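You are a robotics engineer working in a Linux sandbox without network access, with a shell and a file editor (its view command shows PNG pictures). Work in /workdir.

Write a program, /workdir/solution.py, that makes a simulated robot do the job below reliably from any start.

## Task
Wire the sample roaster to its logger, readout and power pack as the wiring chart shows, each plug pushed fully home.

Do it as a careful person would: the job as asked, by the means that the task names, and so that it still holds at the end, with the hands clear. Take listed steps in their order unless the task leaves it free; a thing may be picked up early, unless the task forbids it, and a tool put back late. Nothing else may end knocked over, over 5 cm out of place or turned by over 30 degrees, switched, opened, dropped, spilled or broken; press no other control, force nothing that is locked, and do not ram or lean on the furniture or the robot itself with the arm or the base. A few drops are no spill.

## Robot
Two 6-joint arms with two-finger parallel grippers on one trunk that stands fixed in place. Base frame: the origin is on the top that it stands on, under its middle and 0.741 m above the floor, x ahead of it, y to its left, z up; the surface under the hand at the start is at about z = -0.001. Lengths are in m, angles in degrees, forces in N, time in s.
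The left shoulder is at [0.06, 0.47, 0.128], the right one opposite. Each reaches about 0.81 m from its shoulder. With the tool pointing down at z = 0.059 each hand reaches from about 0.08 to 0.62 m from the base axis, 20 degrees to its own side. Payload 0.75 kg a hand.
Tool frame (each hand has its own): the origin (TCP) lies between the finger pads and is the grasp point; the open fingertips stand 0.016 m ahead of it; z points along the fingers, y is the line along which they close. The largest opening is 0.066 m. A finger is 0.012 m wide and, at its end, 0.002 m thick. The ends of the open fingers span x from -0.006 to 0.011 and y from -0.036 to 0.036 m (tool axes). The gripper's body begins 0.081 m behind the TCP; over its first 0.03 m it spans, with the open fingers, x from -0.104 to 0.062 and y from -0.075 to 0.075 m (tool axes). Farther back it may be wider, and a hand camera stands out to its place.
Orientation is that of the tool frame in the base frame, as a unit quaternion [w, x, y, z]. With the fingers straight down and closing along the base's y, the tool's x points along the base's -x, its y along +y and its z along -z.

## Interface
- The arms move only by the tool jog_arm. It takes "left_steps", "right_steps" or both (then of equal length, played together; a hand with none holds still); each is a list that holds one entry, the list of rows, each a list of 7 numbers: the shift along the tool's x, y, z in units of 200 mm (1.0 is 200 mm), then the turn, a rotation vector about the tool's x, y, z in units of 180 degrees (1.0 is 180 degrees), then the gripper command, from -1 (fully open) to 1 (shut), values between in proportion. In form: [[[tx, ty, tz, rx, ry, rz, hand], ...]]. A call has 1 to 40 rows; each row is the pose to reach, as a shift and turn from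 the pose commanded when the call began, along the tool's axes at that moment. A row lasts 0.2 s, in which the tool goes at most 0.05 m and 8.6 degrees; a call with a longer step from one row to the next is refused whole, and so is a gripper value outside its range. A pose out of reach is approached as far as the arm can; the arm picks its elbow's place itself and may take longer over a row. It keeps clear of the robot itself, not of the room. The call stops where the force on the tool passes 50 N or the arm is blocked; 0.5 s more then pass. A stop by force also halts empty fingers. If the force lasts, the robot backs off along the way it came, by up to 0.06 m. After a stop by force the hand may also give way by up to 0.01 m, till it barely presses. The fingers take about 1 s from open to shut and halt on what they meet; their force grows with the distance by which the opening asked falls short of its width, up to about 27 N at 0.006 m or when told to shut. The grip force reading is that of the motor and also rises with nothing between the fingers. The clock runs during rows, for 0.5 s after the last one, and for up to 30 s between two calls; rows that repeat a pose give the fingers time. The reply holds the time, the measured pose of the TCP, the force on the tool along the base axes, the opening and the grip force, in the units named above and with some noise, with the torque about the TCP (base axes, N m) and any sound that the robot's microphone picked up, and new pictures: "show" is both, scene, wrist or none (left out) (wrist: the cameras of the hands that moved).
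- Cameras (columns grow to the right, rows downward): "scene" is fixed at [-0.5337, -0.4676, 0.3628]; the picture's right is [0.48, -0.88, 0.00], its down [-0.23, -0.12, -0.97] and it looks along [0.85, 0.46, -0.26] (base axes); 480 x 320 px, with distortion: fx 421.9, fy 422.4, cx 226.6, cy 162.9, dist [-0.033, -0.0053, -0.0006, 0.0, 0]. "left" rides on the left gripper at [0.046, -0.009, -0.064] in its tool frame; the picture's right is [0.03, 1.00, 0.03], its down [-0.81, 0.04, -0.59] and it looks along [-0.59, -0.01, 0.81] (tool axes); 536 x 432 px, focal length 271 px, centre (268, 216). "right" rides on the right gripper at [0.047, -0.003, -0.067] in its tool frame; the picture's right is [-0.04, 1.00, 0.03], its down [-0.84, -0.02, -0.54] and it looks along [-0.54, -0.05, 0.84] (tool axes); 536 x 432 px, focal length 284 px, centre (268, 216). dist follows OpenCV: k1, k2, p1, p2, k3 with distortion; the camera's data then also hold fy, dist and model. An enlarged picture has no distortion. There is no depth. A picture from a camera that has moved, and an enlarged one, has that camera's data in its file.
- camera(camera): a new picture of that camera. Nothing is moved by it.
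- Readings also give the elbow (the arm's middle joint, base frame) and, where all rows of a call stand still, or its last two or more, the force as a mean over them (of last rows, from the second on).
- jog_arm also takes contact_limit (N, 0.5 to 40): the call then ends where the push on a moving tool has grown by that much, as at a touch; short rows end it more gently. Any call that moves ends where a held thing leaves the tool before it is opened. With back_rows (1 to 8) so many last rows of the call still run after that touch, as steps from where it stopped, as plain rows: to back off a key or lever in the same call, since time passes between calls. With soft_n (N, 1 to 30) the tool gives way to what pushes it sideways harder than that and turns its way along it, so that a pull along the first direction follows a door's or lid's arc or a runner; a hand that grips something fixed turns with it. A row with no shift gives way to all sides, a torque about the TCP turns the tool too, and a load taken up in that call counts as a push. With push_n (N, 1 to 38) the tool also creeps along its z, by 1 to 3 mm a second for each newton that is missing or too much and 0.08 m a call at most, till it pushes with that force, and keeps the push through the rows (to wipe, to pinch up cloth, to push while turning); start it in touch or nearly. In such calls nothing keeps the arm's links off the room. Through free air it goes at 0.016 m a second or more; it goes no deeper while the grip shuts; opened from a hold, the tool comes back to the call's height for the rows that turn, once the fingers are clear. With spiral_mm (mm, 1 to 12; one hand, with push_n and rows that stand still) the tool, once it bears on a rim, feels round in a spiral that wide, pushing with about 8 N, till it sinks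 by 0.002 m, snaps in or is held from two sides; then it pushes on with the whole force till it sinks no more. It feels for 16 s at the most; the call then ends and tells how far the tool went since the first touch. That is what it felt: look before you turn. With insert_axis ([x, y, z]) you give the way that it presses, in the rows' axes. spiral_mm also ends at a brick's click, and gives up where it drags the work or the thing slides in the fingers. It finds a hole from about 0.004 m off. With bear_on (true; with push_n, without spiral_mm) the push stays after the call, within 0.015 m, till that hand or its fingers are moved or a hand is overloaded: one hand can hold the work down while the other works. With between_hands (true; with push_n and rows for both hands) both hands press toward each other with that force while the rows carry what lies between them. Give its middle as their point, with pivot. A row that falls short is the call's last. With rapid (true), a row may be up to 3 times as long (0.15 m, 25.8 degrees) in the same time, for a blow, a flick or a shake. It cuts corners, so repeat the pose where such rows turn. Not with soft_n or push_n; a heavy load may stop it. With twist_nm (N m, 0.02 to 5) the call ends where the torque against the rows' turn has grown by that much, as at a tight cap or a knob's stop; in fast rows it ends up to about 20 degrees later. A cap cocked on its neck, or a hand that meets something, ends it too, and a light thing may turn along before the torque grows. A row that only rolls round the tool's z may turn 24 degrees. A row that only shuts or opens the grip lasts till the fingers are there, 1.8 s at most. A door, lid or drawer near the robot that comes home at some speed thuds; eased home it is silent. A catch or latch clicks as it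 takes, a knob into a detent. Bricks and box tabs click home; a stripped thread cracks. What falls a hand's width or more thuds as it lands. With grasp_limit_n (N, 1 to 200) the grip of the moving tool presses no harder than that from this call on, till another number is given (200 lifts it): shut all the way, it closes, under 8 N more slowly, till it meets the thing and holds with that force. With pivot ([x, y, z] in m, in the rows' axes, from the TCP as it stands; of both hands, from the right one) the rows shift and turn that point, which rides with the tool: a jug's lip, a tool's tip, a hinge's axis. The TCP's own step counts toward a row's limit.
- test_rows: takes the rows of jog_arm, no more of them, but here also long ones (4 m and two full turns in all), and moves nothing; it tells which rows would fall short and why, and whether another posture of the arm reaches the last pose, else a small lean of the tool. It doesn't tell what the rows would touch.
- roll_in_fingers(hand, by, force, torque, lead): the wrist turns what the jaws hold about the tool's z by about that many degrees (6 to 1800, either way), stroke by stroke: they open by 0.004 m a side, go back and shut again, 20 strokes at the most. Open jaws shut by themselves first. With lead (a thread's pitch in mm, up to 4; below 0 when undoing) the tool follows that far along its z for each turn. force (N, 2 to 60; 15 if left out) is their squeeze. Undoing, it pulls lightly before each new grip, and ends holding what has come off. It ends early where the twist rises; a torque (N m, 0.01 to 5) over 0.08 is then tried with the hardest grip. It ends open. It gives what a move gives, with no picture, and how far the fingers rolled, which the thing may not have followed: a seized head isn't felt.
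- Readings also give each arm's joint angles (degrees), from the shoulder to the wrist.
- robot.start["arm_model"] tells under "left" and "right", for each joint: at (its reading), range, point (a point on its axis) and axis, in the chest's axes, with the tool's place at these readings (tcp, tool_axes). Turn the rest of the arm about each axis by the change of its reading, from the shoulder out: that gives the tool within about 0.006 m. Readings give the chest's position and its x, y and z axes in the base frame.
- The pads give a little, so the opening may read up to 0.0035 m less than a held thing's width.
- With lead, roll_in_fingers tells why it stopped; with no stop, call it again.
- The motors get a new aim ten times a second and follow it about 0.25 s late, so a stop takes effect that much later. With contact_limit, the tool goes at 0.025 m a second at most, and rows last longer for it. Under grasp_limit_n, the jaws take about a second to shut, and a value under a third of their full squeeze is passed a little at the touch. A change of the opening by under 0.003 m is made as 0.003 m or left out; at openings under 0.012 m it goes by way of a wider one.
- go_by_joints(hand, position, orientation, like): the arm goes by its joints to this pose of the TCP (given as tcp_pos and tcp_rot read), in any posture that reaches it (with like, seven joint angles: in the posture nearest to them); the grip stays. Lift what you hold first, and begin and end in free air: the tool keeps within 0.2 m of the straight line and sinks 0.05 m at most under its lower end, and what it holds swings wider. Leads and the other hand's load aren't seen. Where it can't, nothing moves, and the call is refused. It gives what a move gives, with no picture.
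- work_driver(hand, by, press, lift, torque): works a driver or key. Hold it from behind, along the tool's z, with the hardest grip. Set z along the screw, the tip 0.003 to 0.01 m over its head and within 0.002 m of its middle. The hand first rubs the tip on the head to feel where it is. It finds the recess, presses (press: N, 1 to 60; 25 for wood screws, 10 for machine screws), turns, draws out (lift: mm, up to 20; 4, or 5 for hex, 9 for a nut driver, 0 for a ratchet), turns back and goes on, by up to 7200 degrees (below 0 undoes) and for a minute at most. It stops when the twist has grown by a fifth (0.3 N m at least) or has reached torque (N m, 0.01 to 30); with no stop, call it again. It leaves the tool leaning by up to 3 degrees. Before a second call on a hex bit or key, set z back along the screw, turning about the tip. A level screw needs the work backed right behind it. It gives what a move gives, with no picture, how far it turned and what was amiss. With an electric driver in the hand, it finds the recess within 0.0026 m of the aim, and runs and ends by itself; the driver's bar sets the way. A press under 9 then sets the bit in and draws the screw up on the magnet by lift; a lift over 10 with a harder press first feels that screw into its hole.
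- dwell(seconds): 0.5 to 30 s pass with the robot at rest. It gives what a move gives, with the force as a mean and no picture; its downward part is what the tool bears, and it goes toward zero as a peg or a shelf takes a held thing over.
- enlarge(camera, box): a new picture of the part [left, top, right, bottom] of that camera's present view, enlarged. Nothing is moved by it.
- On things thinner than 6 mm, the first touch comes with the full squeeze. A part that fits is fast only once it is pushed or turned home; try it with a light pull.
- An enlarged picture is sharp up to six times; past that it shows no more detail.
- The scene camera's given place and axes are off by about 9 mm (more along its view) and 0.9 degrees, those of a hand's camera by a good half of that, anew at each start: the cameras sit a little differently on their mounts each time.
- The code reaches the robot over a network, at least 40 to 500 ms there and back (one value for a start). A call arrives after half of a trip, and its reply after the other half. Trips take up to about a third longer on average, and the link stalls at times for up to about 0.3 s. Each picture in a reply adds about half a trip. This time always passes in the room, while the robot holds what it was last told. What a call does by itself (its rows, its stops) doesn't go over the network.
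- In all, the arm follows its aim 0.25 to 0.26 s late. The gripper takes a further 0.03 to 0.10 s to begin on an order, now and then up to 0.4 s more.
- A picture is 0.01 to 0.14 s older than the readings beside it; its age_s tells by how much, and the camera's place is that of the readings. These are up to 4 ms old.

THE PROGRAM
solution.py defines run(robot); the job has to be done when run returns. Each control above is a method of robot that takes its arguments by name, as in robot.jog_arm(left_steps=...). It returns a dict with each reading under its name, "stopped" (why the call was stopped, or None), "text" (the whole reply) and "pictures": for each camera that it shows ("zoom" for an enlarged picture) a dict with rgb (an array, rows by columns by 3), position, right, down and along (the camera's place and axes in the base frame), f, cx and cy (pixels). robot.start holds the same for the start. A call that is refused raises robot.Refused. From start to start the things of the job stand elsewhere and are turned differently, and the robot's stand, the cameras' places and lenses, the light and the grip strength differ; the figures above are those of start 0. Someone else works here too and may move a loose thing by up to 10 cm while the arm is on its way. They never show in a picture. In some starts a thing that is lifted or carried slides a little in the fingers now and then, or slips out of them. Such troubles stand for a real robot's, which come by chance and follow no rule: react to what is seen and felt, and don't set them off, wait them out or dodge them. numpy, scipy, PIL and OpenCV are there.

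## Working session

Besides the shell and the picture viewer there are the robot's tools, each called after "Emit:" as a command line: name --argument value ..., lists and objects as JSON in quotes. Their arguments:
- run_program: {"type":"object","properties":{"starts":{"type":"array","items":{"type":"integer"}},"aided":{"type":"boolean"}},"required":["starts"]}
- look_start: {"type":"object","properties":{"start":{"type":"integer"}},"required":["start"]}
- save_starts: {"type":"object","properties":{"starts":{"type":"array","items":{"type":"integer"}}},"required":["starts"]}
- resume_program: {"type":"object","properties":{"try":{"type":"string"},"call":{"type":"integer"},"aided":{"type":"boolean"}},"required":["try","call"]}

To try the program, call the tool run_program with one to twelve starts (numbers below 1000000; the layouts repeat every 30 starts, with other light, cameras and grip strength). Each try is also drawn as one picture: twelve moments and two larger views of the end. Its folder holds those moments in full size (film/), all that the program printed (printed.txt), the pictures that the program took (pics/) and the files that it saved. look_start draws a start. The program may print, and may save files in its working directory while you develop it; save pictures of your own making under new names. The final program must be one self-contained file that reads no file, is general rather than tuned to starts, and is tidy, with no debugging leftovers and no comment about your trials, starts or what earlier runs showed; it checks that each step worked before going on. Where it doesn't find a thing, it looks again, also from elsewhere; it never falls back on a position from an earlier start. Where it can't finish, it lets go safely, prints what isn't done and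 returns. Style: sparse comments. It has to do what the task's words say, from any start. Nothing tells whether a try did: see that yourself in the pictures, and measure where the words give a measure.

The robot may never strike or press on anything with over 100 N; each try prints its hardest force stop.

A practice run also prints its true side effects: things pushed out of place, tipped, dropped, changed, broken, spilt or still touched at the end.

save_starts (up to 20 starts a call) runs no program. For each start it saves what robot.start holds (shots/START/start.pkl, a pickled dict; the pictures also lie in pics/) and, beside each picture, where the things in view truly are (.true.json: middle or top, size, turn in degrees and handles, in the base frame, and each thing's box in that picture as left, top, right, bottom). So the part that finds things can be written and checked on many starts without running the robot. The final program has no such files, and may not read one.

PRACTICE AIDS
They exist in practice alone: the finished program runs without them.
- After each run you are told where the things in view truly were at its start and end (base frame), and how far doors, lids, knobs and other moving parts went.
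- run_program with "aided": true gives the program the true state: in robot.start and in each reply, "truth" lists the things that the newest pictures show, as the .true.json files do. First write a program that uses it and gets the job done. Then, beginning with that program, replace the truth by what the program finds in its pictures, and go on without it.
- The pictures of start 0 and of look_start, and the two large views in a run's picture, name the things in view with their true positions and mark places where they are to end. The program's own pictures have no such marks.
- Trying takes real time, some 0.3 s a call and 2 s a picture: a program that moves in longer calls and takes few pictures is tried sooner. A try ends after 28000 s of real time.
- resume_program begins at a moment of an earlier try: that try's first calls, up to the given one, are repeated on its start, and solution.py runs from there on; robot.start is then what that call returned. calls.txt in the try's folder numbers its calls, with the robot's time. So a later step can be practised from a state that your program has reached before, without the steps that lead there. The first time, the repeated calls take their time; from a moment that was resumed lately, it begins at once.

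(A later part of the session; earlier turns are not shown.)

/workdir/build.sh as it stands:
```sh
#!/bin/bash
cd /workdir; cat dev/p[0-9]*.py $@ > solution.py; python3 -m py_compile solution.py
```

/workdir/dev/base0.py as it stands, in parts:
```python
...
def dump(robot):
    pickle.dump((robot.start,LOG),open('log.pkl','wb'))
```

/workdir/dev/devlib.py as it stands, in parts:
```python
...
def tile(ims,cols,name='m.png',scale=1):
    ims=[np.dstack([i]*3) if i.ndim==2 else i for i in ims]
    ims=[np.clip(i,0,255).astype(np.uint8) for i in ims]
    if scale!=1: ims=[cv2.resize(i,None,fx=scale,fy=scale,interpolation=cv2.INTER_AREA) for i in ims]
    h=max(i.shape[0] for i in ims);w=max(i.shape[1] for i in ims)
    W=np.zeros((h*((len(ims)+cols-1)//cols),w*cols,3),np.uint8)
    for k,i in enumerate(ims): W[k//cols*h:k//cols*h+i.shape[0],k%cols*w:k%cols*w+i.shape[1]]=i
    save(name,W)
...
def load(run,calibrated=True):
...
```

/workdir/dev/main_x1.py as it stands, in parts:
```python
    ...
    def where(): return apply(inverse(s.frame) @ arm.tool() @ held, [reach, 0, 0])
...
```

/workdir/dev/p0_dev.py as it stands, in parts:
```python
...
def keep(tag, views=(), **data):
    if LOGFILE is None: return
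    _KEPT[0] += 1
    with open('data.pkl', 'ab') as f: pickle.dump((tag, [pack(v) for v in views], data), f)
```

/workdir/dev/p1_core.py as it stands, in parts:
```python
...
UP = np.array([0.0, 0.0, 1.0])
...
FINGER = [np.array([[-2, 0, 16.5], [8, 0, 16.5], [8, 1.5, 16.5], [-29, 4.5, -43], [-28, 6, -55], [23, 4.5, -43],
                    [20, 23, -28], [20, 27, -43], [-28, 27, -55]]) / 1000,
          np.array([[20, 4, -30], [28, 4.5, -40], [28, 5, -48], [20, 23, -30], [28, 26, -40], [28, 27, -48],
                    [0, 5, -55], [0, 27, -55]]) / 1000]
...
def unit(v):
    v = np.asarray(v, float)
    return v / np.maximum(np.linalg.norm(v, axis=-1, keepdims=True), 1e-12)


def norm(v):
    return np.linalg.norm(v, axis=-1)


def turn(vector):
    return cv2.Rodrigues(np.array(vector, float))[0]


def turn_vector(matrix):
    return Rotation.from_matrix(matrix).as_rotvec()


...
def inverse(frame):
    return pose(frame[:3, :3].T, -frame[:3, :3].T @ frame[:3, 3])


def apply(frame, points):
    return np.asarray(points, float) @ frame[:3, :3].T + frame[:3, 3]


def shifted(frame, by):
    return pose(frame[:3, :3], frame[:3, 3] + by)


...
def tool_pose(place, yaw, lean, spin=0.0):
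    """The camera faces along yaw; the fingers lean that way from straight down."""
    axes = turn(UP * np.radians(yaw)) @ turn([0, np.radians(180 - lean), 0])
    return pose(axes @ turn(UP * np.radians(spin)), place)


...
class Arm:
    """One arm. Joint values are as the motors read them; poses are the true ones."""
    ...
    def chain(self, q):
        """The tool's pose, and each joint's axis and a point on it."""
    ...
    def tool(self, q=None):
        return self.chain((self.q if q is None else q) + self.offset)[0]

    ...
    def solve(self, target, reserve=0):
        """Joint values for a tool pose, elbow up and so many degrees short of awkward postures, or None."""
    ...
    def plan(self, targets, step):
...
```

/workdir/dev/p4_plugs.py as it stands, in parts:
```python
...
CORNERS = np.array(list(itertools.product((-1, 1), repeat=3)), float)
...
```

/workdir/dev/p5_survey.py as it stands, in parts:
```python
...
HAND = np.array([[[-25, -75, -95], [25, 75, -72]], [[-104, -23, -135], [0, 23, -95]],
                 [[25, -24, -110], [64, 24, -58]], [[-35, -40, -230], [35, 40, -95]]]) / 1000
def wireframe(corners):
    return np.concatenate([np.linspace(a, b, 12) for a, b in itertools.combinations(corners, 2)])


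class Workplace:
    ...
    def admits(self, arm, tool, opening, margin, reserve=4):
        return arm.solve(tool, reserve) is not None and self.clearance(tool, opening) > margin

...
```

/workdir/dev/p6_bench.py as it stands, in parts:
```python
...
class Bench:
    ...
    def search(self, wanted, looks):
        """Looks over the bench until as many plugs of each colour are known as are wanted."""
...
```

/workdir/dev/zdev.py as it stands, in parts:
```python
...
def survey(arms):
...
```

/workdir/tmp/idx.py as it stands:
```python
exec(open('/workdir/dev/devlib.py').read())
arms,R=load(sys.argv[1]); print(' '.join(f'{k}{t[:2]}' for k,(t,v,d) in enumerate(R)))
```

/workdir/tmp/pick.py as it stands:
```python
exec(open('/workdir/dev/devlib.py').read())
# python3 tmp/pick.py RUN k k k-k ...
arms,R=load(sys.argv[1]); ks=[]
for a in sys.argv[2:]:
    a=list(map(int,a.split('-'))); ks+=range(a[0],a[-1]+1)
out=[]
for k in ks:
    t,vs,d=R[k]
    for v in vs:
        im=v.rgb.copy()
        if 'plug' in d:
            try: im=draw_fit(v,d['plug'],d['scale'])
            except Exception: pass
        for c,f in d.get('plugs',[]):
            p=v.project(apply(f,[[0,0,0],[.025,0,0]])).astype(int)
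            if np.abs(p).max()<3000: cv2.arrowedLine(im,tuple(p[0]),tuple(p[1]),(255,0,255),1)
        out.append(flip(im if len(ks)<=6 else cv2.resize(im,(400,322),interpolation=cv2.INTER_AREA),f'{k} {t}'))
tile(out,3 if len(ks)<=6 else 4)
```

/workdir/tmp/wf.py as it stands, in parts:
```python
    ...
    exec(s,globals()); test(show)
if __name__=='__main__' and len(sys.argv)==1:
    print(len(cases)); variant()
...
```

```bash
cd /workdir && cat dev/main_m.py | head -30; cat > dev/main_c.py <<'E'


def run(robot):
    arms = [Arm(robot, name) for name in ('left', 'right')]
    work, views = survey(arms)
    rng = np.random.default_rng(int(robot.start['left_tcp_pos'][0] * 1e4))
    out = []
    while len(out) < 500:
        arm = arms[int(rng.random() < 0.75)]
        if rng.random() < 0.5:
            a, r = np.radians(rng.uniform(-30, 110)), rng.uniform(0.11, 0.24)
            p = arm.points[0] * [1, 1, 0] + [r * np.cos(a), -arm.side * r * np.sin(a), 0.015]
        else:
            p = [rng.uniform(-0.02, 0.25), -arm.side * rng.uniform(-0.2, 0.25), 0.015]
        goal = tool_pose(p, rng.uniform(-180, 180), rng.uniform(-25, 40))
        top = shifted(goal, UP * rng.uniform(0.04, 0.2))
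        if not work.admits(arm, goal, 0.025, 0.0, 1) or arm.solve(top) is None: continue
        try:
            first = arm.plan([top], 0.02); path = arm.plan([top, goal], 0.02)
        except Trouble: continue
        n = len(first)
        path = path[:n - 10:max(1, (n - 10) // 14 + 1)] + path[max(n - 10, 0):]
        path = path[-40:]
        base = inverse(arm.chain(arm.q + arm.lead)[0]); rows = []
        for q in path:
            step = base @ arm.chain(q)[0]
            rows.append(np.r_[step[:3, 3] / 0.2, turn_vector(step[:3, :3]) / np.pi, 0.2].tolist())
        try: text = robot.test_rows(**{arm.name + '_steps': [rows]})['text']
        except robot.Refused as e: text = 'refused ' + str(e)
        out.append((arm.name, path, text))
    keep('tests', out=out)
E
./build.sh dev/main_c.py dev/zdev.py
```

```text
def run(robot):
    keep('start', start=robot.start)
    arms = [Arm(robot, name) for name in ('left', 'right')]
    for a in arms: a.go(parked(a))
    rng = np.random.default_rng(1)
    rec = []
    for arm in arms:
        vs = []
        for p, yaw, lean in (((0.28, 0.25, 0.15), -120, 60), ((0.3, 0.25, 0.3), -125, 80), ((0.2, 0.27, 0.3), -110, 30)):
            t = tool_pose((p[0], p[1] * arm.side, p[2]), yaw * arm.side, lean)
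            if arm.solve(t) is not None:
                arm.go(t); vs.append(arm.look())
        keep('mast', vs)
        arm.go(tool_pose((0.3, 0.1 * arm.side, 0.15), 0, 10))
        n = 0
        while n < 130:
            t = tool_pose((rng.uniform(0.0, 0.27), rng.uniform(-0.2, 0.25) * arm.side, rng.choice([0.02, 0.02, 0.08, 0.18])), rng.uniform(-130, 130), rng.uniform(-15, 40))
            q = arm.solve(t)
            if q is None: continue
            n += 1
            base = inverse(arm.chain(arm.q + arm.lead)[0]); rows = []
            for c in arm.route(arm.q, q, 8):
                s = base @ arm.chain(c)[0]; rows.append(np.r_[s[:3, 3] / 0.2, turn_vector(s[:3, :3]) / np.pi, -1].tolist())
            try: r = robot.test_rows(**{arm.name + '_steps': [rows]})['text']
            except robot.Refused as e: r = 'refused ' + str(e)
            rec.append((arm.name, q, r))
        arm.go(parked(arm))
    keep('tests', rec=rec)
```

Emit:
run_program --starts '[121,123,128]' --aided true

```text
start 121: the program ran to its end; ended at 131 s after 502 calls; force stops 0; side effects: none; picture: runs/018_start121/film.png
truly, at the start (base frame, m): red lead middle [0.313, 0.047, 0.002]; red plug middle [0.313, 0.279, 0.004], turned 17.0 degrees; red plug middle [0.317, -0.186, 0.005], turned -175.0 degrees; yellow lead middle [0.289, -0.048, -0.001]; yellow plug middle [0.224, 0.177, 0.003], turned 16.0 degrees; yellow plug middle [0.353, -0.274, 0.003], turned -164.0 degrees; green lead middle [0.314, 0.106, -0.001]; green plug middle [0.375, 0.271, 0.003], turned -47.0 degrees; green plug middle [0.352, -0.077, 0.003], turned -156.0 degrees; blue lead middle [0.463, -0.114, -0.001]; blue plug middle [0.455, 0.056, 0.003], turned -7.0 degrees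; blue plug middle [0.439, -0.274, 0.003], turned 147.0 degrees; white lead middle [0.258, -0.111, -0.001]; white plug middle [0.218, 0.088, 0.003], turned -2.0 degrees; white plug middle [0.299, -0.309, 0.003], turned -166.0 degrees; wiring chart middle [0.655, -0.066, 0.154], turned -85.0 degrees
truly, at the end (base frame, m): red lead middle [0.313, 0.047, 0.002]; red plug middle [0.313, 0.279, 0.004], turned 17.0 degrees; red plug middle [0.317, -0.186, 0.005], turned -175.0 degrees; yellow lead middle [0.289, -0.048, -0.001]; yellow plug middle [0.224, 0.177, 0.003], turned 16.0 degrees; yellow plug middle [0.353, -0.274, 0.003], turned -164.0 degrees; green lead middle [0.314, 0.106, -0.001]; green plug middle [0.375, 0.271, 0.003], turned -47.0 degrees; green plug middle [0.352, -0.077, 0.003], turned -156.0 degrees; blue lead middle [0.463, -0.114, -0.001]; blue plug middle [0.455, 0.056, 0.003], turned -7.0 degrees; blue plug middle [0.439, -0.274, 0.003], turned 147.0 degrees; white lead middle [0.258, -0.111, -0.001]; white plug middle [0.218, 0.088, 0.003], turned -2.0 degrees; white plug middle [0.299, -0.309, 0.003], turned -166.0 degrees; tube cap middle [0.306, 0.457, 0.004], turned -125.0 degrees

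start 123: the program ran to its end; ended at 79 s after 502 calls; force stops 0; side effects: none; picture: runs/018_start123/film.png
truly, at the start (base frame, m): red lead middle [0.307, 0.14, -0.006]; red plug middle [0.323, -0.09, -0.003], turned 179.0 degrees; yellow lead middle [0.219, -0.141, -0.005]; yellow plug middle [0.248, 0.068, -0.002], turned 27.0 degrees; yellow plug middle [0.167, -0.351, -0.003], turned -153.0 degrees; green lead middle [0.374, 0.041, -0.004]; green plug middle [0.4, 0.229, -0.003], turned -16.0 degrees; green plug middle [0.413, -0.133, -0.001], turned -145.0 degrees; blue lead middle [0.387, -0.125, -0.005]; blue plug middle [0.356, 0.042, -0.002], turned 11.0 degrees; blue plug middle [0.363, -0.283, -0.003], turned 138.0 degrees; white lead middle [0.28, -0.078, -0.006]; white plug middle [0.283, 0.123, -0.003], turned -1.0 degrees; white plug middle [0.278, -0.279, -0.003], turned 179.0 degrees; wiring chart middle [0.627, -0.09, 0.149], turned -93.0 degrees; tube cap middle [0.435, 0.413, -0.001], turned -57.0 degrees
truly, at the end (base frame, m): red lead middle [0.307, 0.14, -0.006]; red plug middle [0.331, 0.368, -0.003], turned -17.0 degrees; red plug middle [0.323, -0.09, -0.003], turned 179.0 degrees; yellow lead middle [0.219, -0.141, -0.005]; yellow plug middle [0.248, 0.068, -0.002], turned 27.0 degrees; yellow plug middle [0.167, -0.351, -0.003], turned -153.0 degrees; green lead middle [0.374, 0.041, -0.004]; green plug middle [0.4, 0.229, -0.003], turned -16.0 degrees; green plug middle [0.413, -0.133, -0.001], turned -145.0 degrees; blue lead middle [0.387, -0.125, -0.005]; blue plug middle [0.356, 0.042, -0.002], turned 11.0 degrees; blue plug middle [0.363, -0.283, -0.003], turned 138.0 degrees; white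 lead middle [0.28, -0.078, -0.006]; white plug middle [0.283, 0.123, -0.003], turned -1.0 degrees; white plug middle [0.278, -0.279, -0.003], turned 179.0 degrees; tube cap middle [0.273, 0.399, -0.001], turned -146.0 degrees

start 128: the program ran to its end; ended at 94 s after 502 calls; force stops 0; side effects: none; picture: runs/018_start128/film.png
truly, at the start (base frame, m): red lead middle [0.345, 0.034, 0.001]; red plug middle [0.348, 0.254, 0.005], turned -17.0 degrees; red plug middle [0.344, -0.182, 0.005], turned 146.0 degrees; yellow lead middle [0.237, -0.003, 0.001]; yellow plug middle [0.276, 0.224, 0.005], turned -22.0 degrees; yellow plug middle [0.159, -0.212, 0.005], turned 146.0 degrees; green lead middle [0.447, 0.04, 0.001]; green plug middle [0.406, 0.21, 0.005], turned 54.0 degrees; green plug middle [0.432, -0.152, 0.005], turned 180.0 degrees; blue lead middle [0.404, -0.177, 0.001]; blue plug middle [0.399, -0.008, 0.005], turned 1.0 degrees; blue plug middle [0.343, -0.322, 0.005], turned 130.0 degrees; white lead middle [0.275, -0.112, 0.001]; white plug middle [0.269, 0.084, 0.005], turned 5.0 degrees; white plug middle [0.216, -0.297, 0.005], turned 155.0 degrees; tube cap middle [0.262, 0.327, 0.006], turned -64.0 degrees
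truly, at the end (base frame, m): red lead middle [0.345, 0.034, 0.001]; red plug middle [0.348, 0.254, 0.005], turned -17.0 degrees; red plug middle [0.344, -0.182, 0.005], turned 146.0 degrees; yellow lead middle [0.237, -0.003, 0.001]; yellow plug middle [0.276, 0.224, 0.005], turned -22.0 degrees; yellow plug middle [0.159, -0.212, 0.005], turned 146.0 degrees; green lead middle [0.447, 0.04, 0.001]; green plug middle [0.406, 0.21, 0.005], turned 54.0 degrees; green plug middle [0.432, -0.152, 0.005], turned 180.0 degrees; blue lead middle [0.404, -0.177, 0.001]; blue plug middle [0.399, -0.008, 0.005], turned 1.0 degrees; blue plug middle [0.343, -0.322, 0.005], turned 130.0 degrees; white lead middle [0.275, -0.112, 0.001]; white plug middle [0.269, 0.084, 0.005], turned 5.0 degrees; white plug middle [0.216, -0.297, 0.005], turned 155.0 degrees; tube cap middle [0.215, 0.426, 0.006], turned -74.0 degrees
```

```bash
cd /workdir && cat > tmp/c1.py <<'E'
exec(open('/workdir/dev/devlib.py').read())
import re,collections
C=collections.Counter();ex={}
for st in (121,123,128):
    arms,R=load(f'/workdir/runs/018_start{st}')
    for n,path,t in R[-1][2]['out']:
        for k in set(re.findall(r'\(([^()]*)\)',t)) or [t[:80]]:
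            k=re.sub(r'[\d.]+','#',k)[:110];C[k]+=1;ex[k]=t
for k,c in C.most_common(14): print(c,k)
print(ex[C.most_common(2)[1][0]][:900])
E
python3 tmp/c1.py
```

```text
1119 every row is in reach
199 row #: the arm would meet the robot's body; short by # m and # degrees; no clear posture reaches the last pose
173 # is at the shoulder
8 row #: the arm would meet the robot's body; short by # m and # degrees; another posture of the arm reaches the
1 row #: the arm is stretched; short by # m and # degrees; another posture of the arm reaches the last pose
right hand would fall short: row 11, 22, 23 (row 11: the arm would meet the robot's body; short by 0.016 m and 0.0 degrees; no clear posture reaches the last pose from here; it does with the tool turned by [-12.0, 9.0, 1.0] degrees about the base axes)
```

```bash
cd /workdir && cat > tmp/c2.py <<'E'
exec(open('/workdir/dev/devlib.py').read())
import re,collections
C=collections.Counter();data=[]
for st in (121,123,128):
    arms,R=load(f'/workdir/runs/018_start{st}');A={a.name:a for a in arms}
    for n,path,t in R[-1][2]['out']:
        m=re.search(r'\(row (\d+): ([^;]*);',t)
        if not m: data.append((A[n],path,None,'ok'));continue
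        k=int(m.group(1))-1;C[re.sub(r'-?\d+\.\d+','#',m.group(2))]+=1
        data.append((A[n],path,k,m.group(2)))
if __name__=='__main__' and len(sys.argv)>1:
  for k,c in C.most_common(14): print(c,k)
  a=A['right'];print(a.points-a.points[0]*[1,1,0],a.rest[:3,3]-a.points[0]*[1,1,0],np.degrees(a.limits).T)
  for why in list(C)[:6]:
    print(why)
    for a,path,k,w in [d for d in data if d[3]==why][:14]:
        print('  ',a.name[0],k,len(path),np.degrees(path[k]).round(0),a.tool(path[k])[:3,3].round(2))
E
python3 tmp/c2.py 1
```

```text
207 the arm would meet the robot's body
173 joint 6 at its end (1 is at the shoulder)
1 the arm is stretched
[[ 0.      0.      0.08  ]
 [-0.      0.      0.128 ]
 [ 0.0596 -0.      0.428 ]
 [ 0.0596  0.      0.6281]
 [ 0.0596  0.      0.728 ]
 [ 0.0596  0.      0.8327]] [0.0594 0.0001 0.9277] [[-175. -104.    2. -175. -105. -175.]
 [ 175.   70.  178.  175.  126.  175.]]
the arm would meet the robot's body
   r 12 15 [ 35. -24. 152.  25.  56.  63.] [ 0.15 -0.33  0.05]
   r 24 26 [ 22. -13. 151. -28.  58. 140.] [ 0.23 -0.49  0.03]
   r 20 23 [ 49. -26. 152.  -5.  54. -65.] [ 0.18 -0.36  0.05]
   r 17 19 [ 81. -18. 152.  20.  54.  50.] [ 0.03 -0.31  0.03]
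   l 11 14 [ 47. -23. 151.  20.  61.  48.] [0.12 0.33 0.05]
   r 18 22 [-11. -35. 153. -10.  55. -87.] [ 0.21 -0.53  0.07]
   r 18 22 [ -73.  -18.  152.   37.   72. -141.] [ 0.2  -0.55  0.07]
   r 18 20 [ 56. -13. 148. -18.  58. 143.] [ 0.19 -0.37  0.03]
   r 16 22 [-34. -31. 145.  10.  76.  32.] [ 0.19 -0.52  0.1 ]
   r 21 26 [ 98. -25. 144.  -6.  79. -16.] [ 0.07 -0.34  0.09]
   l 17 22 [ 65. -22. 146. -19.  77. 144.] [0.18 0.38 0.09]
   l 27 30 [-39. -25. 151.  16.  54.  69.] [0.21 0.54 0.05]
   l 16 22 [ 84. -22. 144. -22.  81. 143.] [0.15 0.35 0.1 ]
   l 27 28 [  21.   -8.  160.   61.   48. -139.] [0.15 0.29 0.01]
joint 6 at its end (1 is at the shoulder)
   r 17 28 [  71.   17.   78.   -1.   82. -123.] [ 0.21 -0.05  0.17]
   l 11 23 [  80.  -24.  141.    5.   65. -117.] [0.08 0.28 0.09]
   r 18 31 [  41.  -20.  117.    4.   93. -156.] [ 0.22 -0.32  0.2 ]
   l 12 29 [100. -17. 121. -16.  67. -90.] [0.06 0.17 0.17]
   l 22 29 [  74.    1.  111.  -13.   60. -113.] [0.2  0.12 0.12]
   r 18 32 [  64.  -21.  124.   17.  103. -132.] [ 0.08 -0.31  0.19]
   r 17 26 [  61.  -34.  149.  -10.   46. -126.] [ 0.19 -0.3   0.09]
   r 10 28 [  76.  -22.  125.    5.   87. -121.] [ 0.1  -0.28  0.17]
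   l 19 28 [-19. -20. 123.   0.  81. 154.] [0.27 0.55 0.16]
   r 12 33 [  73.   -0.   95.   -4.   69. -120.] [ 0.19 -0.08  0.21]
   l 17 29 [  77.  -19.  128.    7.   76. -117.] [0.09 0.24 0.14]
   r 18 34 [  77.   -8.  106.   14.   96. -119.] [ 0.08 -0.21  0.21]
   r 10 27 [  74.  -21.  128.   -3.   60. -117.] [ 0.15 -0.21  0.15]
   r 18 24 [  81.   13.  101.    3.   66. -115.] [ 0.11 -0.08  0.09]
the arm is stretched
   r 18 32 [  83.   41.   41.  -17.   94. -119.] [0.19 0.07 0.17]
```

```bash
cd /workdir && cat > tmp/c3.py <<'E'
import sys;sys.argv=sys.argv[:1]
exec(open('/workdir/tmp/c2.py').read())
body=[wireframe(box.mean(0)+CORNERS*(box[1]-box[0])/2) for box in HAND]
def feats(a,q):
    tool,axes,pts=a.chain(q)
    out=[]
    d=unit(turn(axes[1]*q[1])@UP)
    for b in body:
        P=apply(tool,b)-pts[1]; t=np.clip(P@d,0,.3)
        out.append(norm(P-t[:,None]*d).min())
    P=np.concatenate([apply(tool,b) for b in body]);out.append(np.maximum(norm((P-pts[0])[:,:2]),P[:,2]-.1).min())
    L=np.r_[np.linspace(pts[1],pts[2],10),np.linspace(pts[2],pts[4],20),np.linspace(pts[4],pts[5],8)]
    x,y,z=L.T;m=np.hypot(x+.3*np.maximum(z-.08,0),y);out.append(m.min());out.append(z[m.argmin()])
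    x,y,z=P.T;out.append(np.hypot(x+.3*np.maximum(z-.08,0),y).min())
    return out
pos=[(a,p[k]) for a,p,k,w in data if 'body' in w]
neg=[(a,p[k-1]) for a,p,k,w in data if 'body' in w and k]+[(a,p[-1]) for a,p,k,w in data if w=='ok']+[(a,p[-4]) for a,p,k,w in data if w=='ok']
P=np.array([feats(*x) for x in pos]);N=np.array([feats(*x) for x in neg])
QP=np.degrees([q for a,q in pos]);QN=np.degrees([q for a,q in neg])
pickle.dump((P,N,QP,QN),open('/workdir/tmp/c3.pkl','wb'))
near=P[:,5]>.15
print(near.sum(),(~near).sum())
print('mast pos',(P[~near][:,5:]*1000).round(0)[np.argsort(-P[~near][:,5])][:25].tolist())
print('mast neg',(N[np.argsort(N[:,5])][:40:2,5:]*1000).round(0).tolist())
F=P[near];o=np.argsort(-F[:,:4].min(1))
for i in o[:100:4]: print((F[i,:5]*1000).round(0),QP[near][i,1:].round(0))
for j in range(5): print('neg',j,(np.sort(N[:,j])[[0,2,5,10,20,50,100]]*1000).round(0))
E
python3 tmp/c3.py
```

```text
201 6
mast pos [[123.0, 122.0, 57.0], [105.0, 209.0, 3.0], [93.0, 219.0, 35.0], [67.0, 193.0, 45.0], [65.0, 211.0, 48.0], [61.0, 245.0, 54.0]]
mast neg [[67.0, 253.0, 47.0], [71.0, 209.0, 49.0], [96.0, 200.0, 41.0], [101.0, 245.0, 40.0], [102.0, 262.0, 64.0], [106.0, 180.0, 53.0], [111.0, 226.0, 68.0], [112.0, 211.0, 58.0], [114.0, 265.0, 54.0], [119.0, 224.0, 63.0], [120.0, 237.0, 69.0], [121.0, 106.0, 41.0], [122.0, 207.0, 82.0], [122.0, 235.0, 64.0], [124.0, 192.0, 111.0], [124.0, 211.0, 61.0], [125.0, 206.0, 74.0], [126.0, 140.0, 57.0], [127.0, 224.0, 90.0], [127.0, 108.0, 56.0]]
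[117. 166. 165. 148. 113.] [-10. 152. -34.  47. 120.]
[113. 164. 175. 147. 112.] [ -4. 149. -40.  61. 144.]
[131. 112. 179. 148. 105.] [ -11.  140.   13.   80. -164.]
[110. 152. 178. 140. 103.] [ -1. 150. -35.  58. 150.]
[107. 156. 110. 118. 106.] [-19. 151.  -7.  54. -36.]
[106. 155. 157. 139. 103.] [-16. 154.  18.  43.  72.]
[103. 143. 145. 124.  93.] [ -12.  158.   47.   46. -129.]
[102. 149. 170. 135. 100.] [  -6.  149.   33.   64. -147.]
[101. 145. 170. 133.  99.] [ -7. 148. -28.  65. 146.]
[100. 153. 101. 124.  89.] [-31. 145.  10.  76.  32.]
[ 99. 107. 146. 124.  91.] [-22. 144. -15.  83. 157.]
[ 98. 155. 144. 140.  89.] [ -18.  144.   24.   79. -130.]
[ 97. 123. 148. 129.  91.] [-16. 144. -21.  84. 154.]
[ 97. 149. 151. 132.  97.] [ -18.  151.   32.   63. -130.]
[ 96. 149. 161. 133.  96.] [-11. 148. -31.  69. 144.]
[ 95. 142. 162. 127.  93.] [-13. 151. -28.  58. 140.]
[122.  94. 178. 112.  92.] [ -19.  159.  -30.   32. -107.]
[126. 150.  93. 112.  92.] [-22. 159.   9.  37. -33.]
[ 93. 117. 163. 114.  93.] [-23. 154.  11.  47. 111.]
[ 92. 149. 108. 123.  83.] [-25. 145.  16.  79.  32.]
[ 91. 153. 128. 127.  89.] [-23. 147. -16.  68. -45.]
[ 91. 149. 135. 122.  89.] [-15. 152.  25.  58.  40.]
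[ 90. 132. 156. 118.  90.] [-26. 156. -27.  47. -82.]
[ 90. 131. 148. 125.  84.] [-22. 146. -19.  77. 144.]
[ 89. 137. 157. 122.  89.] [-22. 151. -19.  59. 132.]
neg 0 [71. 74. 76. 77. 79. 86. 94.]
neg 1 [ 73.  77.  80.  84.  89.  99. 112.]
neg 2 [ 71.  74.  75.  78.  84.  96. 106.]
neg 3 [ 81.  92.  96.  98. 103. 110. 116.]
neg 4 [69. 69. 71. 72. 75. 79. 84.]
```

```bash
cd /workdir && cat > tmp/c4.py <<'E'
import sys;sys.argv=sys.argv[:1]
exec(open('/workdir/tmp/c2.py').read())
body=[wireframe(box.mean(0)+CORNERS*(box[1]-box[0])/2) for box in HAND]
pos=[(a,p[k]) for a,p,k,w in data if 'body' in w and norm(a.tool(p[k])[:2,3]-a.points[0,:2])<.3]
neg=[(a,p[k-1]) for a,p,k,w in data if 'body' in w and k]+[(a,q) for a,p,k,w in data if w=='ok' for q in p[-5:]]
for j,b in enumerate(body):
    P=np.concatenate([(apply(a.chain(q)[0],b)-a.points[0]*[1,1,0])*[1,-a.side,1] for a,q in neg])
    r,an=norm(P[:,:2]),np.degrees(np.arctan2(P[:,1],P[:,0]))
    print('part',j)
    for z in np.arange(.04,.25,.02):
        print('  %.2f'%z,[int(1000*min(r[(np.abs(P[:,2]-z)<.01)&(np.abs(an-A)<11)].tolist()+[.999])) for A in range(-22,113,22)])
    if j==0: continue
    break
E
python3 tmp/c4.py
```

```text
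part 0
  0.04 [999, 999, 999, 999, 271, 999, 999]
  0.06 [128, 107, 116, 116, 99, 112, 129]
  0.08 [104, 96, 100, 96, 90, 95, 106]
  0.10 [102, 84, 92, 92, 88, 92, 97]
  0.12 [80, 79, 79, 79, 78, 78, 90]
  0.14 [75, 71, 72, 73, 73, 69, 83]
  0.16 [72, 71, 71, 70, 72, 68, 78]
  0.18 [71, 70, 68, 68, 72, 77, 70]
  0.20 [74, 72, 68, 67, 78, 82, 71]
  0.22 [115, 156, 105, 91, 119, 130, 125]
  0.24 [999, 999, 999, 999, 999, 337, 999]
part 1
  0.04 [999, 999, 999, 999, 999, 999, 999]
  0.06 [168, 149, 130, 131, 161, 146, 221]
  0.08 [123, 110, 118, 103, 92, 138, 190]
  0.10 [89, 85, 87, 82, 89, 113, 144]
  0.12 [86, 72, 80, 81, 88, 77, 107]
  0.14 [72, 72, 76, 80, 75, 76, 87]
  0.16 [72, 71, 77, 80, 73, 75, 87]
  0.18 [80, 72, 76, 80, 71, 74, 86]
  0.20 [84, 71, 76, 80, 71, 75, 87]
  0.22 [84, 70, 76, 81, 73, 76, 87]
  0.24 [89, 72, 72, 87, 77, 78, 95]
```

```bash
cd /workdir && cat > tmp/c5.py <<'E'
import sys;sys.argv=sys.argv[:1]
exec(open('/workdir/tmp/c2.py').read())
fing=np.concatenate([wireframe(p) for p in FINGER])+[0,.033,0]
body=np.concatenate([wireframe(box.mean(0)+CORNERS*(box[1]-box[0])/2) for box in HAND])
pos=[(a,p[k]) for a,p,k,w in data if 'body' in w and norm(a.tool(p[k])[:2,3]-a.points[0,:2])<.3]
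neg=[(a,p[k-1]) for a,p,k,w in data if 'body' in w and k]+[(a,p[-1]) for a,p,k,w in data if w=='ok']
for name,B in (('body',body),('fingers',np.r_[body,fing,fing*[1,-1,1]])):
 for true in (0,1):
  def rz(L):
    P=np.array([apply(a.tool(q) if true else a.chain(q)[0],B)-a.points[0]*[1,1,0] for a,q in L]);return norm(P[...,:2]),P[...,2]
  p,n=rz(pos),rz(neg);res=[]
  for R in np.arange(0,.12,.02):
    for H in np.arange(0,.14,.02):
        f=lambda r,z:np.hypot(np.maximum(r-R,0),np.maximum(z-H,0)).min(1)
        fp,fn=f(*p),f(*n)
        e,t=min(((fp>t).sum()+(fn<t).sum(),t) for t in np.arange(0,.17,.002))
        res.append((e,round(R,2),round(H,2),round(t,3),round(fp.max(),3),round(np.percentile(fp,95),3),(fn<fp.max()).sum()))
  print(name,true,np.array(sorted(res)[:3]).tolist())
E
python3 tmp/c5.py
```

```text
body 0 [[65.0, 0.1, 0.14, 0.0, 0.038, 0.02, 575.0], [98.0, 0.1, 0.12, 0.0, 0.053, 0.039, 693.0], [160.0, 0.1, 0.1, 0.0, 0.07, 0.056, 774.0]]
body 1 [[68.0, 0.1, 0.14, 0.0, 0.035, 0.02, 558.0], [98.0, 0.1, 0.12, 0.0, 0.052, 0.038, 677.0], [158.0, 0.1, 0.1, 0.0, 0.069, 0.056, 759.0]]
fingers 0 [[32.0, 0.1, 0.14, 0.0, 0.019, 0.006, 417.0], [38.0, 0.1, 0.12, 0.0, 0.019, 0.008, 407.0], [110.0, 0.1, 0.1, 0.0, 0.019, 0.01, 391.0]]
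fingers 1 [[36.0, 0.1, 0.14, 0.0, 0.017, 0.008, 396.0], [47.0, 0.1, 0.12, 0.0, 0.017, 0.009, 386.0], [108.0, 0.1, 0.1, 0.0, 0.017, 0.012, 360.0]]
```

```bash
cd /workdir && sed -i 's/np.arange(0,.17,.002)/np.arange(0.002,.17,.002)/; s/np.arange(0,.14,.02)/np.arange(0.04,.21,.02)/' tmp/c5.py && python3 tmp/c5.py; cat > tmp/c6.py <<'E'
import sys;sys.argv=sys.argv[:1]
exec(open('/workdir/tmp/c2.py').read())
pos=[(a,p[k]) for a,p,k,w in data if 'body' in w and norm(a.tool(p[k])[:2,3]-a.points[0,:2])<.3]
neg=[(a,p[k-1]) for a,p,k,w in data if 'body' in w and k]+[(a,q) for a,p,k,w in data if w=='ok' for q in p[-3:]]
ims=[]
for h in (.06,.128):
  for ax in ((0,1),(0,2),(1,2)):
    im=np.full((500,500,3),255,np.uint8)
    for L,c in ((neg,(0,160,0)),(pos,(255,0,0))):
        for a,q in L:
            p=apply(inverse(a.chain(q)[0]),a.points[0]*[1,1,0]+h*UP)
            if ax!=(0,1) and abs(p[3-sum(ax)])>.07: continue
            cv2.circle(im,(int(250+1100*p[ax[0]]),int(250+1100*p[ax[1]])),2,c,-1)
    for b in HAND: cv2.rectangle(im,tuple((250+1100*b[0][list(ax)]).astype(int)),tuple((250+1100*b[1][list(ax)]).astype(int)),(0,0,0))
    ims.append(im)
tile(ims,3)
E
python3 tmp/c6.py
```

```text
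body 0 [[173.0, 0.08, 0.12, 0.008, 0.066, 0.046, 648.0], [175.0, 0.06, 0.1, 0.036, 0.094, 0.073, 707.0], [179.0, 0.04, 0.1, 0.054, 0.11, 0.083, 670.0]]
body 1 [[175.0, 0.08, 0.12, 0.008, 0.064, 0.045, 629.0], [176.0, 0.04, 0.1, 0.05, 0.106, 0.082, 647.0], [178.0, 0.06, 0.1, 0.032, 0.092, 0.072, 686.0]]
fingers 0 [[170.0, 0.08, 0.12, 0.008, 0.039, 0.027, 413.0], [170.0, 0.1, 0.06, 0.014, 0.028, 0.024, 313.0], [172.0, 0.06, 0.1, 0.034, 0.059, 0.049, 403.0]]
fingers 1 [[172.0, 0.04, 0.1, 0.05, 0.077, 0.069, 385.0], [175.0, 0.0, 0.08, 0.094, 0.119, 0.112, 389.0], [175.0, 0.06, 0.1, 0.032, 0.057, 0.05, 378.0]]
```

View /workdir/tmp/m.png

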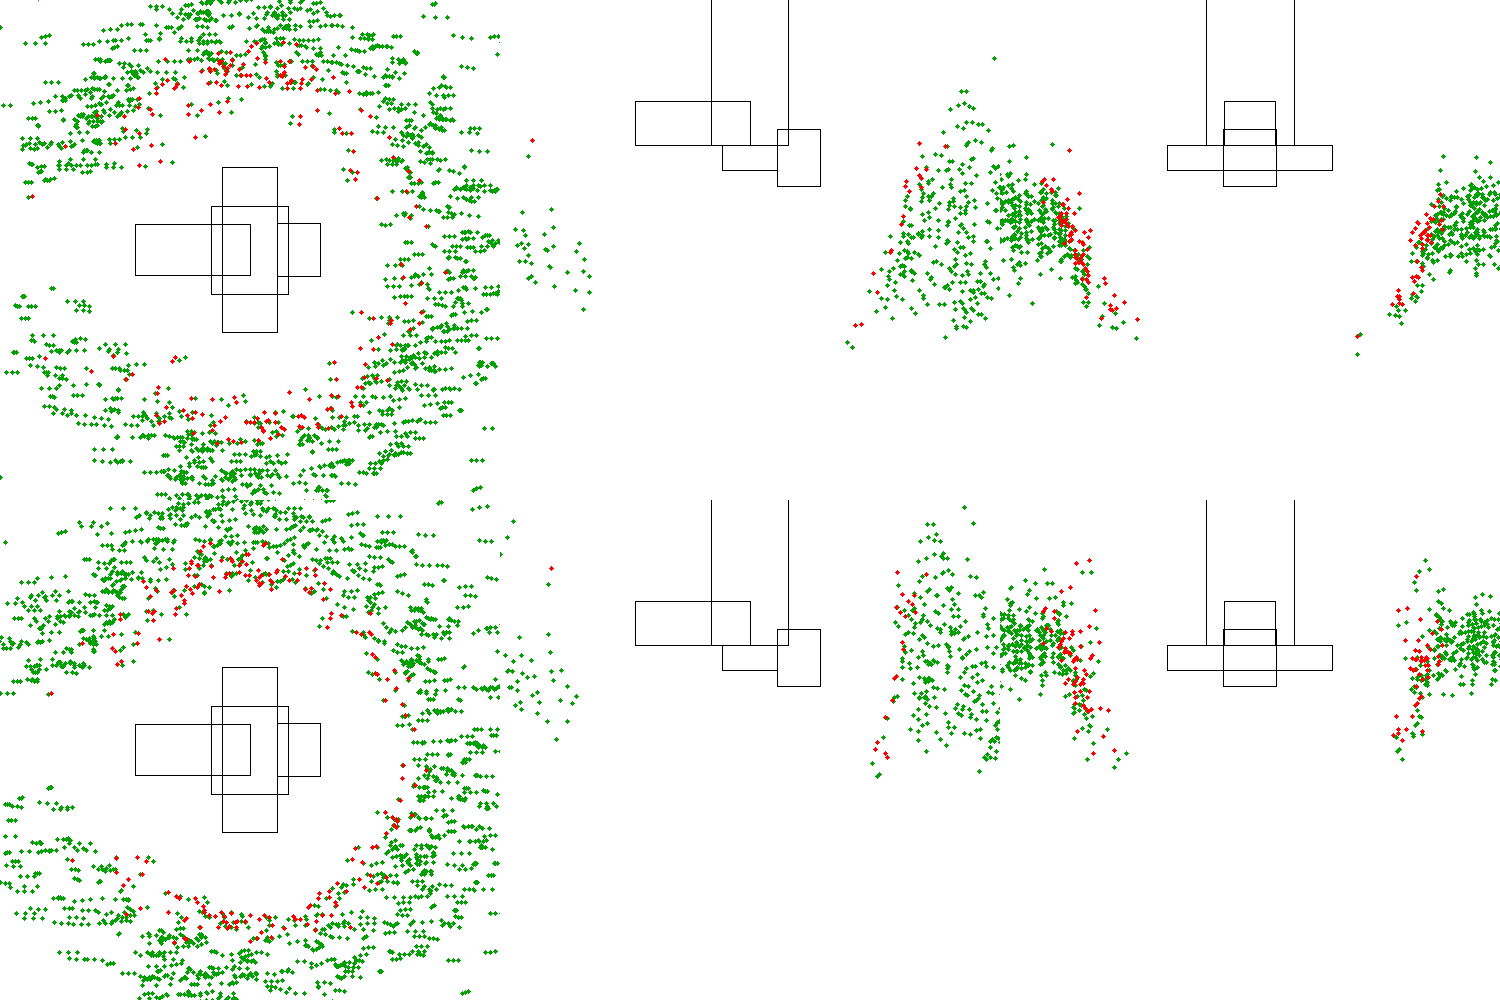

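```bash
cd /workdir && cat > tmp/c7.py <<'E'
import sys;sys.argv=sys.argv[:1]
exec(open('/workdir/tmp/c2.py').read())
fing=np.concatenate([wireframe(p) for p in FINGER])
body=np.concatenate([wireframe(box.mean(0)+CORNERS*(box[1]-box[0])/2) for box in HAND])
pos=[(a,p[k]) for a,p,k,w in data if 'body' in w and norm(a.tool(p[k])[:2,3]-a.points[0,:2])<.3]
neg=[(a,p[-1]) for a,p,k,w in data if w=='ok' and norm(a.tool(p[-1])[:2,3]-a.points[0,:2])<.25]
print(len(pos),len(neg))
Z=np.array([0,.03,.06,.09,.12,.16,.22]);zb=np.arange(0,.3,.004)
for w in (.033,.013):
 for shape in ('round','square'):
  f=fing+[0,w,0];B=np.r_[body,f,f*[1,-1,1]]
  def prof(L):
    out=np.full((len(L),len(zb)),1.)
    for i,(a,q) in enumerate(L):
        P=apply(a.chain(q)[0],B)-a.points[0]*[1,1,0]
        r=norm(P[:,:2]) if shape=='round' else np.where(P[:,2]<.1,np.abs(P[:,:2]).max(1),norm(P[:,:2]))
        np.minimum.at(out[i],np.clip((P[:,2]/.004).round().astype(int),0,len(zb)-1),r)
    return out
  p,n=prof(pos),prof(neg)
  def score(r):
    R=np.interp(zb,Z,r);mp,mn=(p-R).min(1),(n-R).min(1)
    return 3*(1/(1+np.exp(-mp/.002))).sum()+(1/(1+np.exp(np.minimum(mn/.002,50)))).sum(),(mp>0).sum(),(mn<0).sum(),round(mp.max(),3)
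  r=np.array([.12,.12,.12,.1,.09,.08,.08]);rng=np.random.default_rng(0);b=score(r)
  for it in range(3000):
    t=r+rng.normal(size=7)*.004*(rng.random(7)<.4);s=score(t)
    if s<b:r,b=t,s
  print(w,shape,r.round(3),b)
E
python3 tmp/c7.py
```

```text
201 629
0.033 round [ 0.087  0.069  0.114  0.089  0.109 -0.012  0.082] (np.float64(125.62234897318868), np.int64(13), np.int64(74), np.float64(0.012))
0.033 square [ 0.066  0.042  0.086  0.073  0.111 -0.024  0.082] (np.float64(123.59236664356227), np.int64(14), np.int64(67), np.float64(0.016))
0.013 round [0.097 0.09  0.117 0.087 0.106 0.102 0.095] (np.float64(134.25607887812646), np.int64(14), np.int64(81), np.float64(0.014))
0.013 square [0.063 0.095 0.086 0.073 0.107 0.102 0.082] (np.float64(139.7147780219604), np.int64(18), np.int64(72), np.float64(0.017))
```

```bash
cd /workdir; sed -n '/321\] == next white 7/,/406\] search/p' runs/017_start128/log.txt | cut -c1-120; python3 tmp/pick.py 128 58-60 112 40-44 65 71 81
```

```text
[ 321] == next white 7
[ 323] inspect white [0.269  0.0897 0.0069] 97 0.96 d -0.215
[ 324] grip 0.01 right 30 0 False
[ 327]   hover [-0.6 -1.   0.2] [-0.  0.  1.] 1.016 0.92 z 6.5
[ 328]   hover [-0.1 -0.1  0.1] [-0.01  0.01  1.  ] 1.016 0.96 z 6.6
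[ 329]   miss [ 0.6  1.8 -0. ]
[ 331]   shut 14.9
[ 350]   held [ 4.   1.2 16.8] [ 0.1 -0.1 -0.2] 1.0
[ 350]   sight [-0.    0.22 -0.06]
[ 357]     before [-3.4 -0.6  0.1] for 0.1 -0.0 -0.0
[ 362]     advance [ 0.1  1.1 -0.6] for 0.1 -0.0 -0.0
[ 365]     press 10 [ 6.2  0.1 -0. ] *
[ 368]   gap white 2.5 1.0
[ 372]   down [-0.7  0.4 -0.5]
[ 373]   shove 5.4
[ 378]     shove 12 [-1.1  0.   4.1] False
[ 386]     shove 20 [-1.1 -0.2  3.9] False
[ 392]     shove 27 [-0.8 -1.4  3.3] False
[ 397]    ~ 343.0 ['stopped in row 6 (right hand): the arm was blocked; the commanded pose is now the measured']
[ 398]     shove 33 [-0.8 -1.5  2.8] False
[ 402]    ~ 345.5 ['stopped in row 6 (right hand): the arm was blocked; the commanded pose is now the measured']
[ 403]     shove 39 [-0.9 -1.3  2.2] False
[ 406]   gap white 1.3 1.0
[ 406] search ['blue'] [ 0.4062 -0.1847  0.0068]Traceback (most recent call last):
  File "/workdir/tmp/pick.py", line 8, in <module>
    t,vs,d=R[k]
           ~^^^
IndexError: list index out of range
```

View /workdir/tmp/m.png

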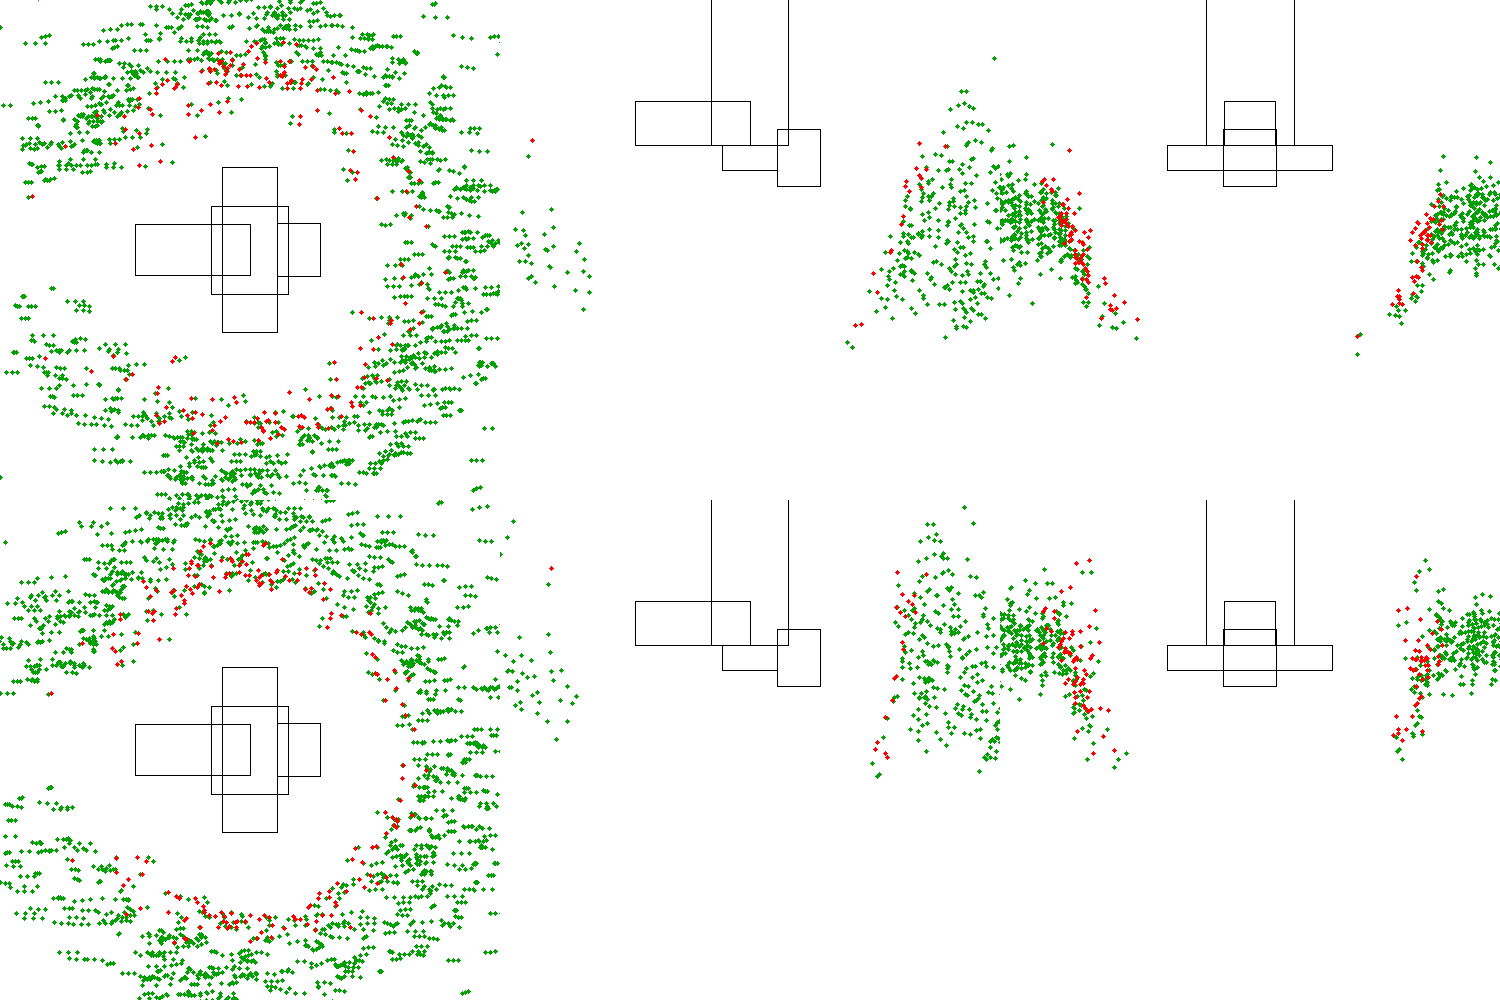

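```bash
cd /workdir && python3 tmp/pick.py runs/017_start128 58-60 112 40-44 65 71 81
```

```text
(no output)
```

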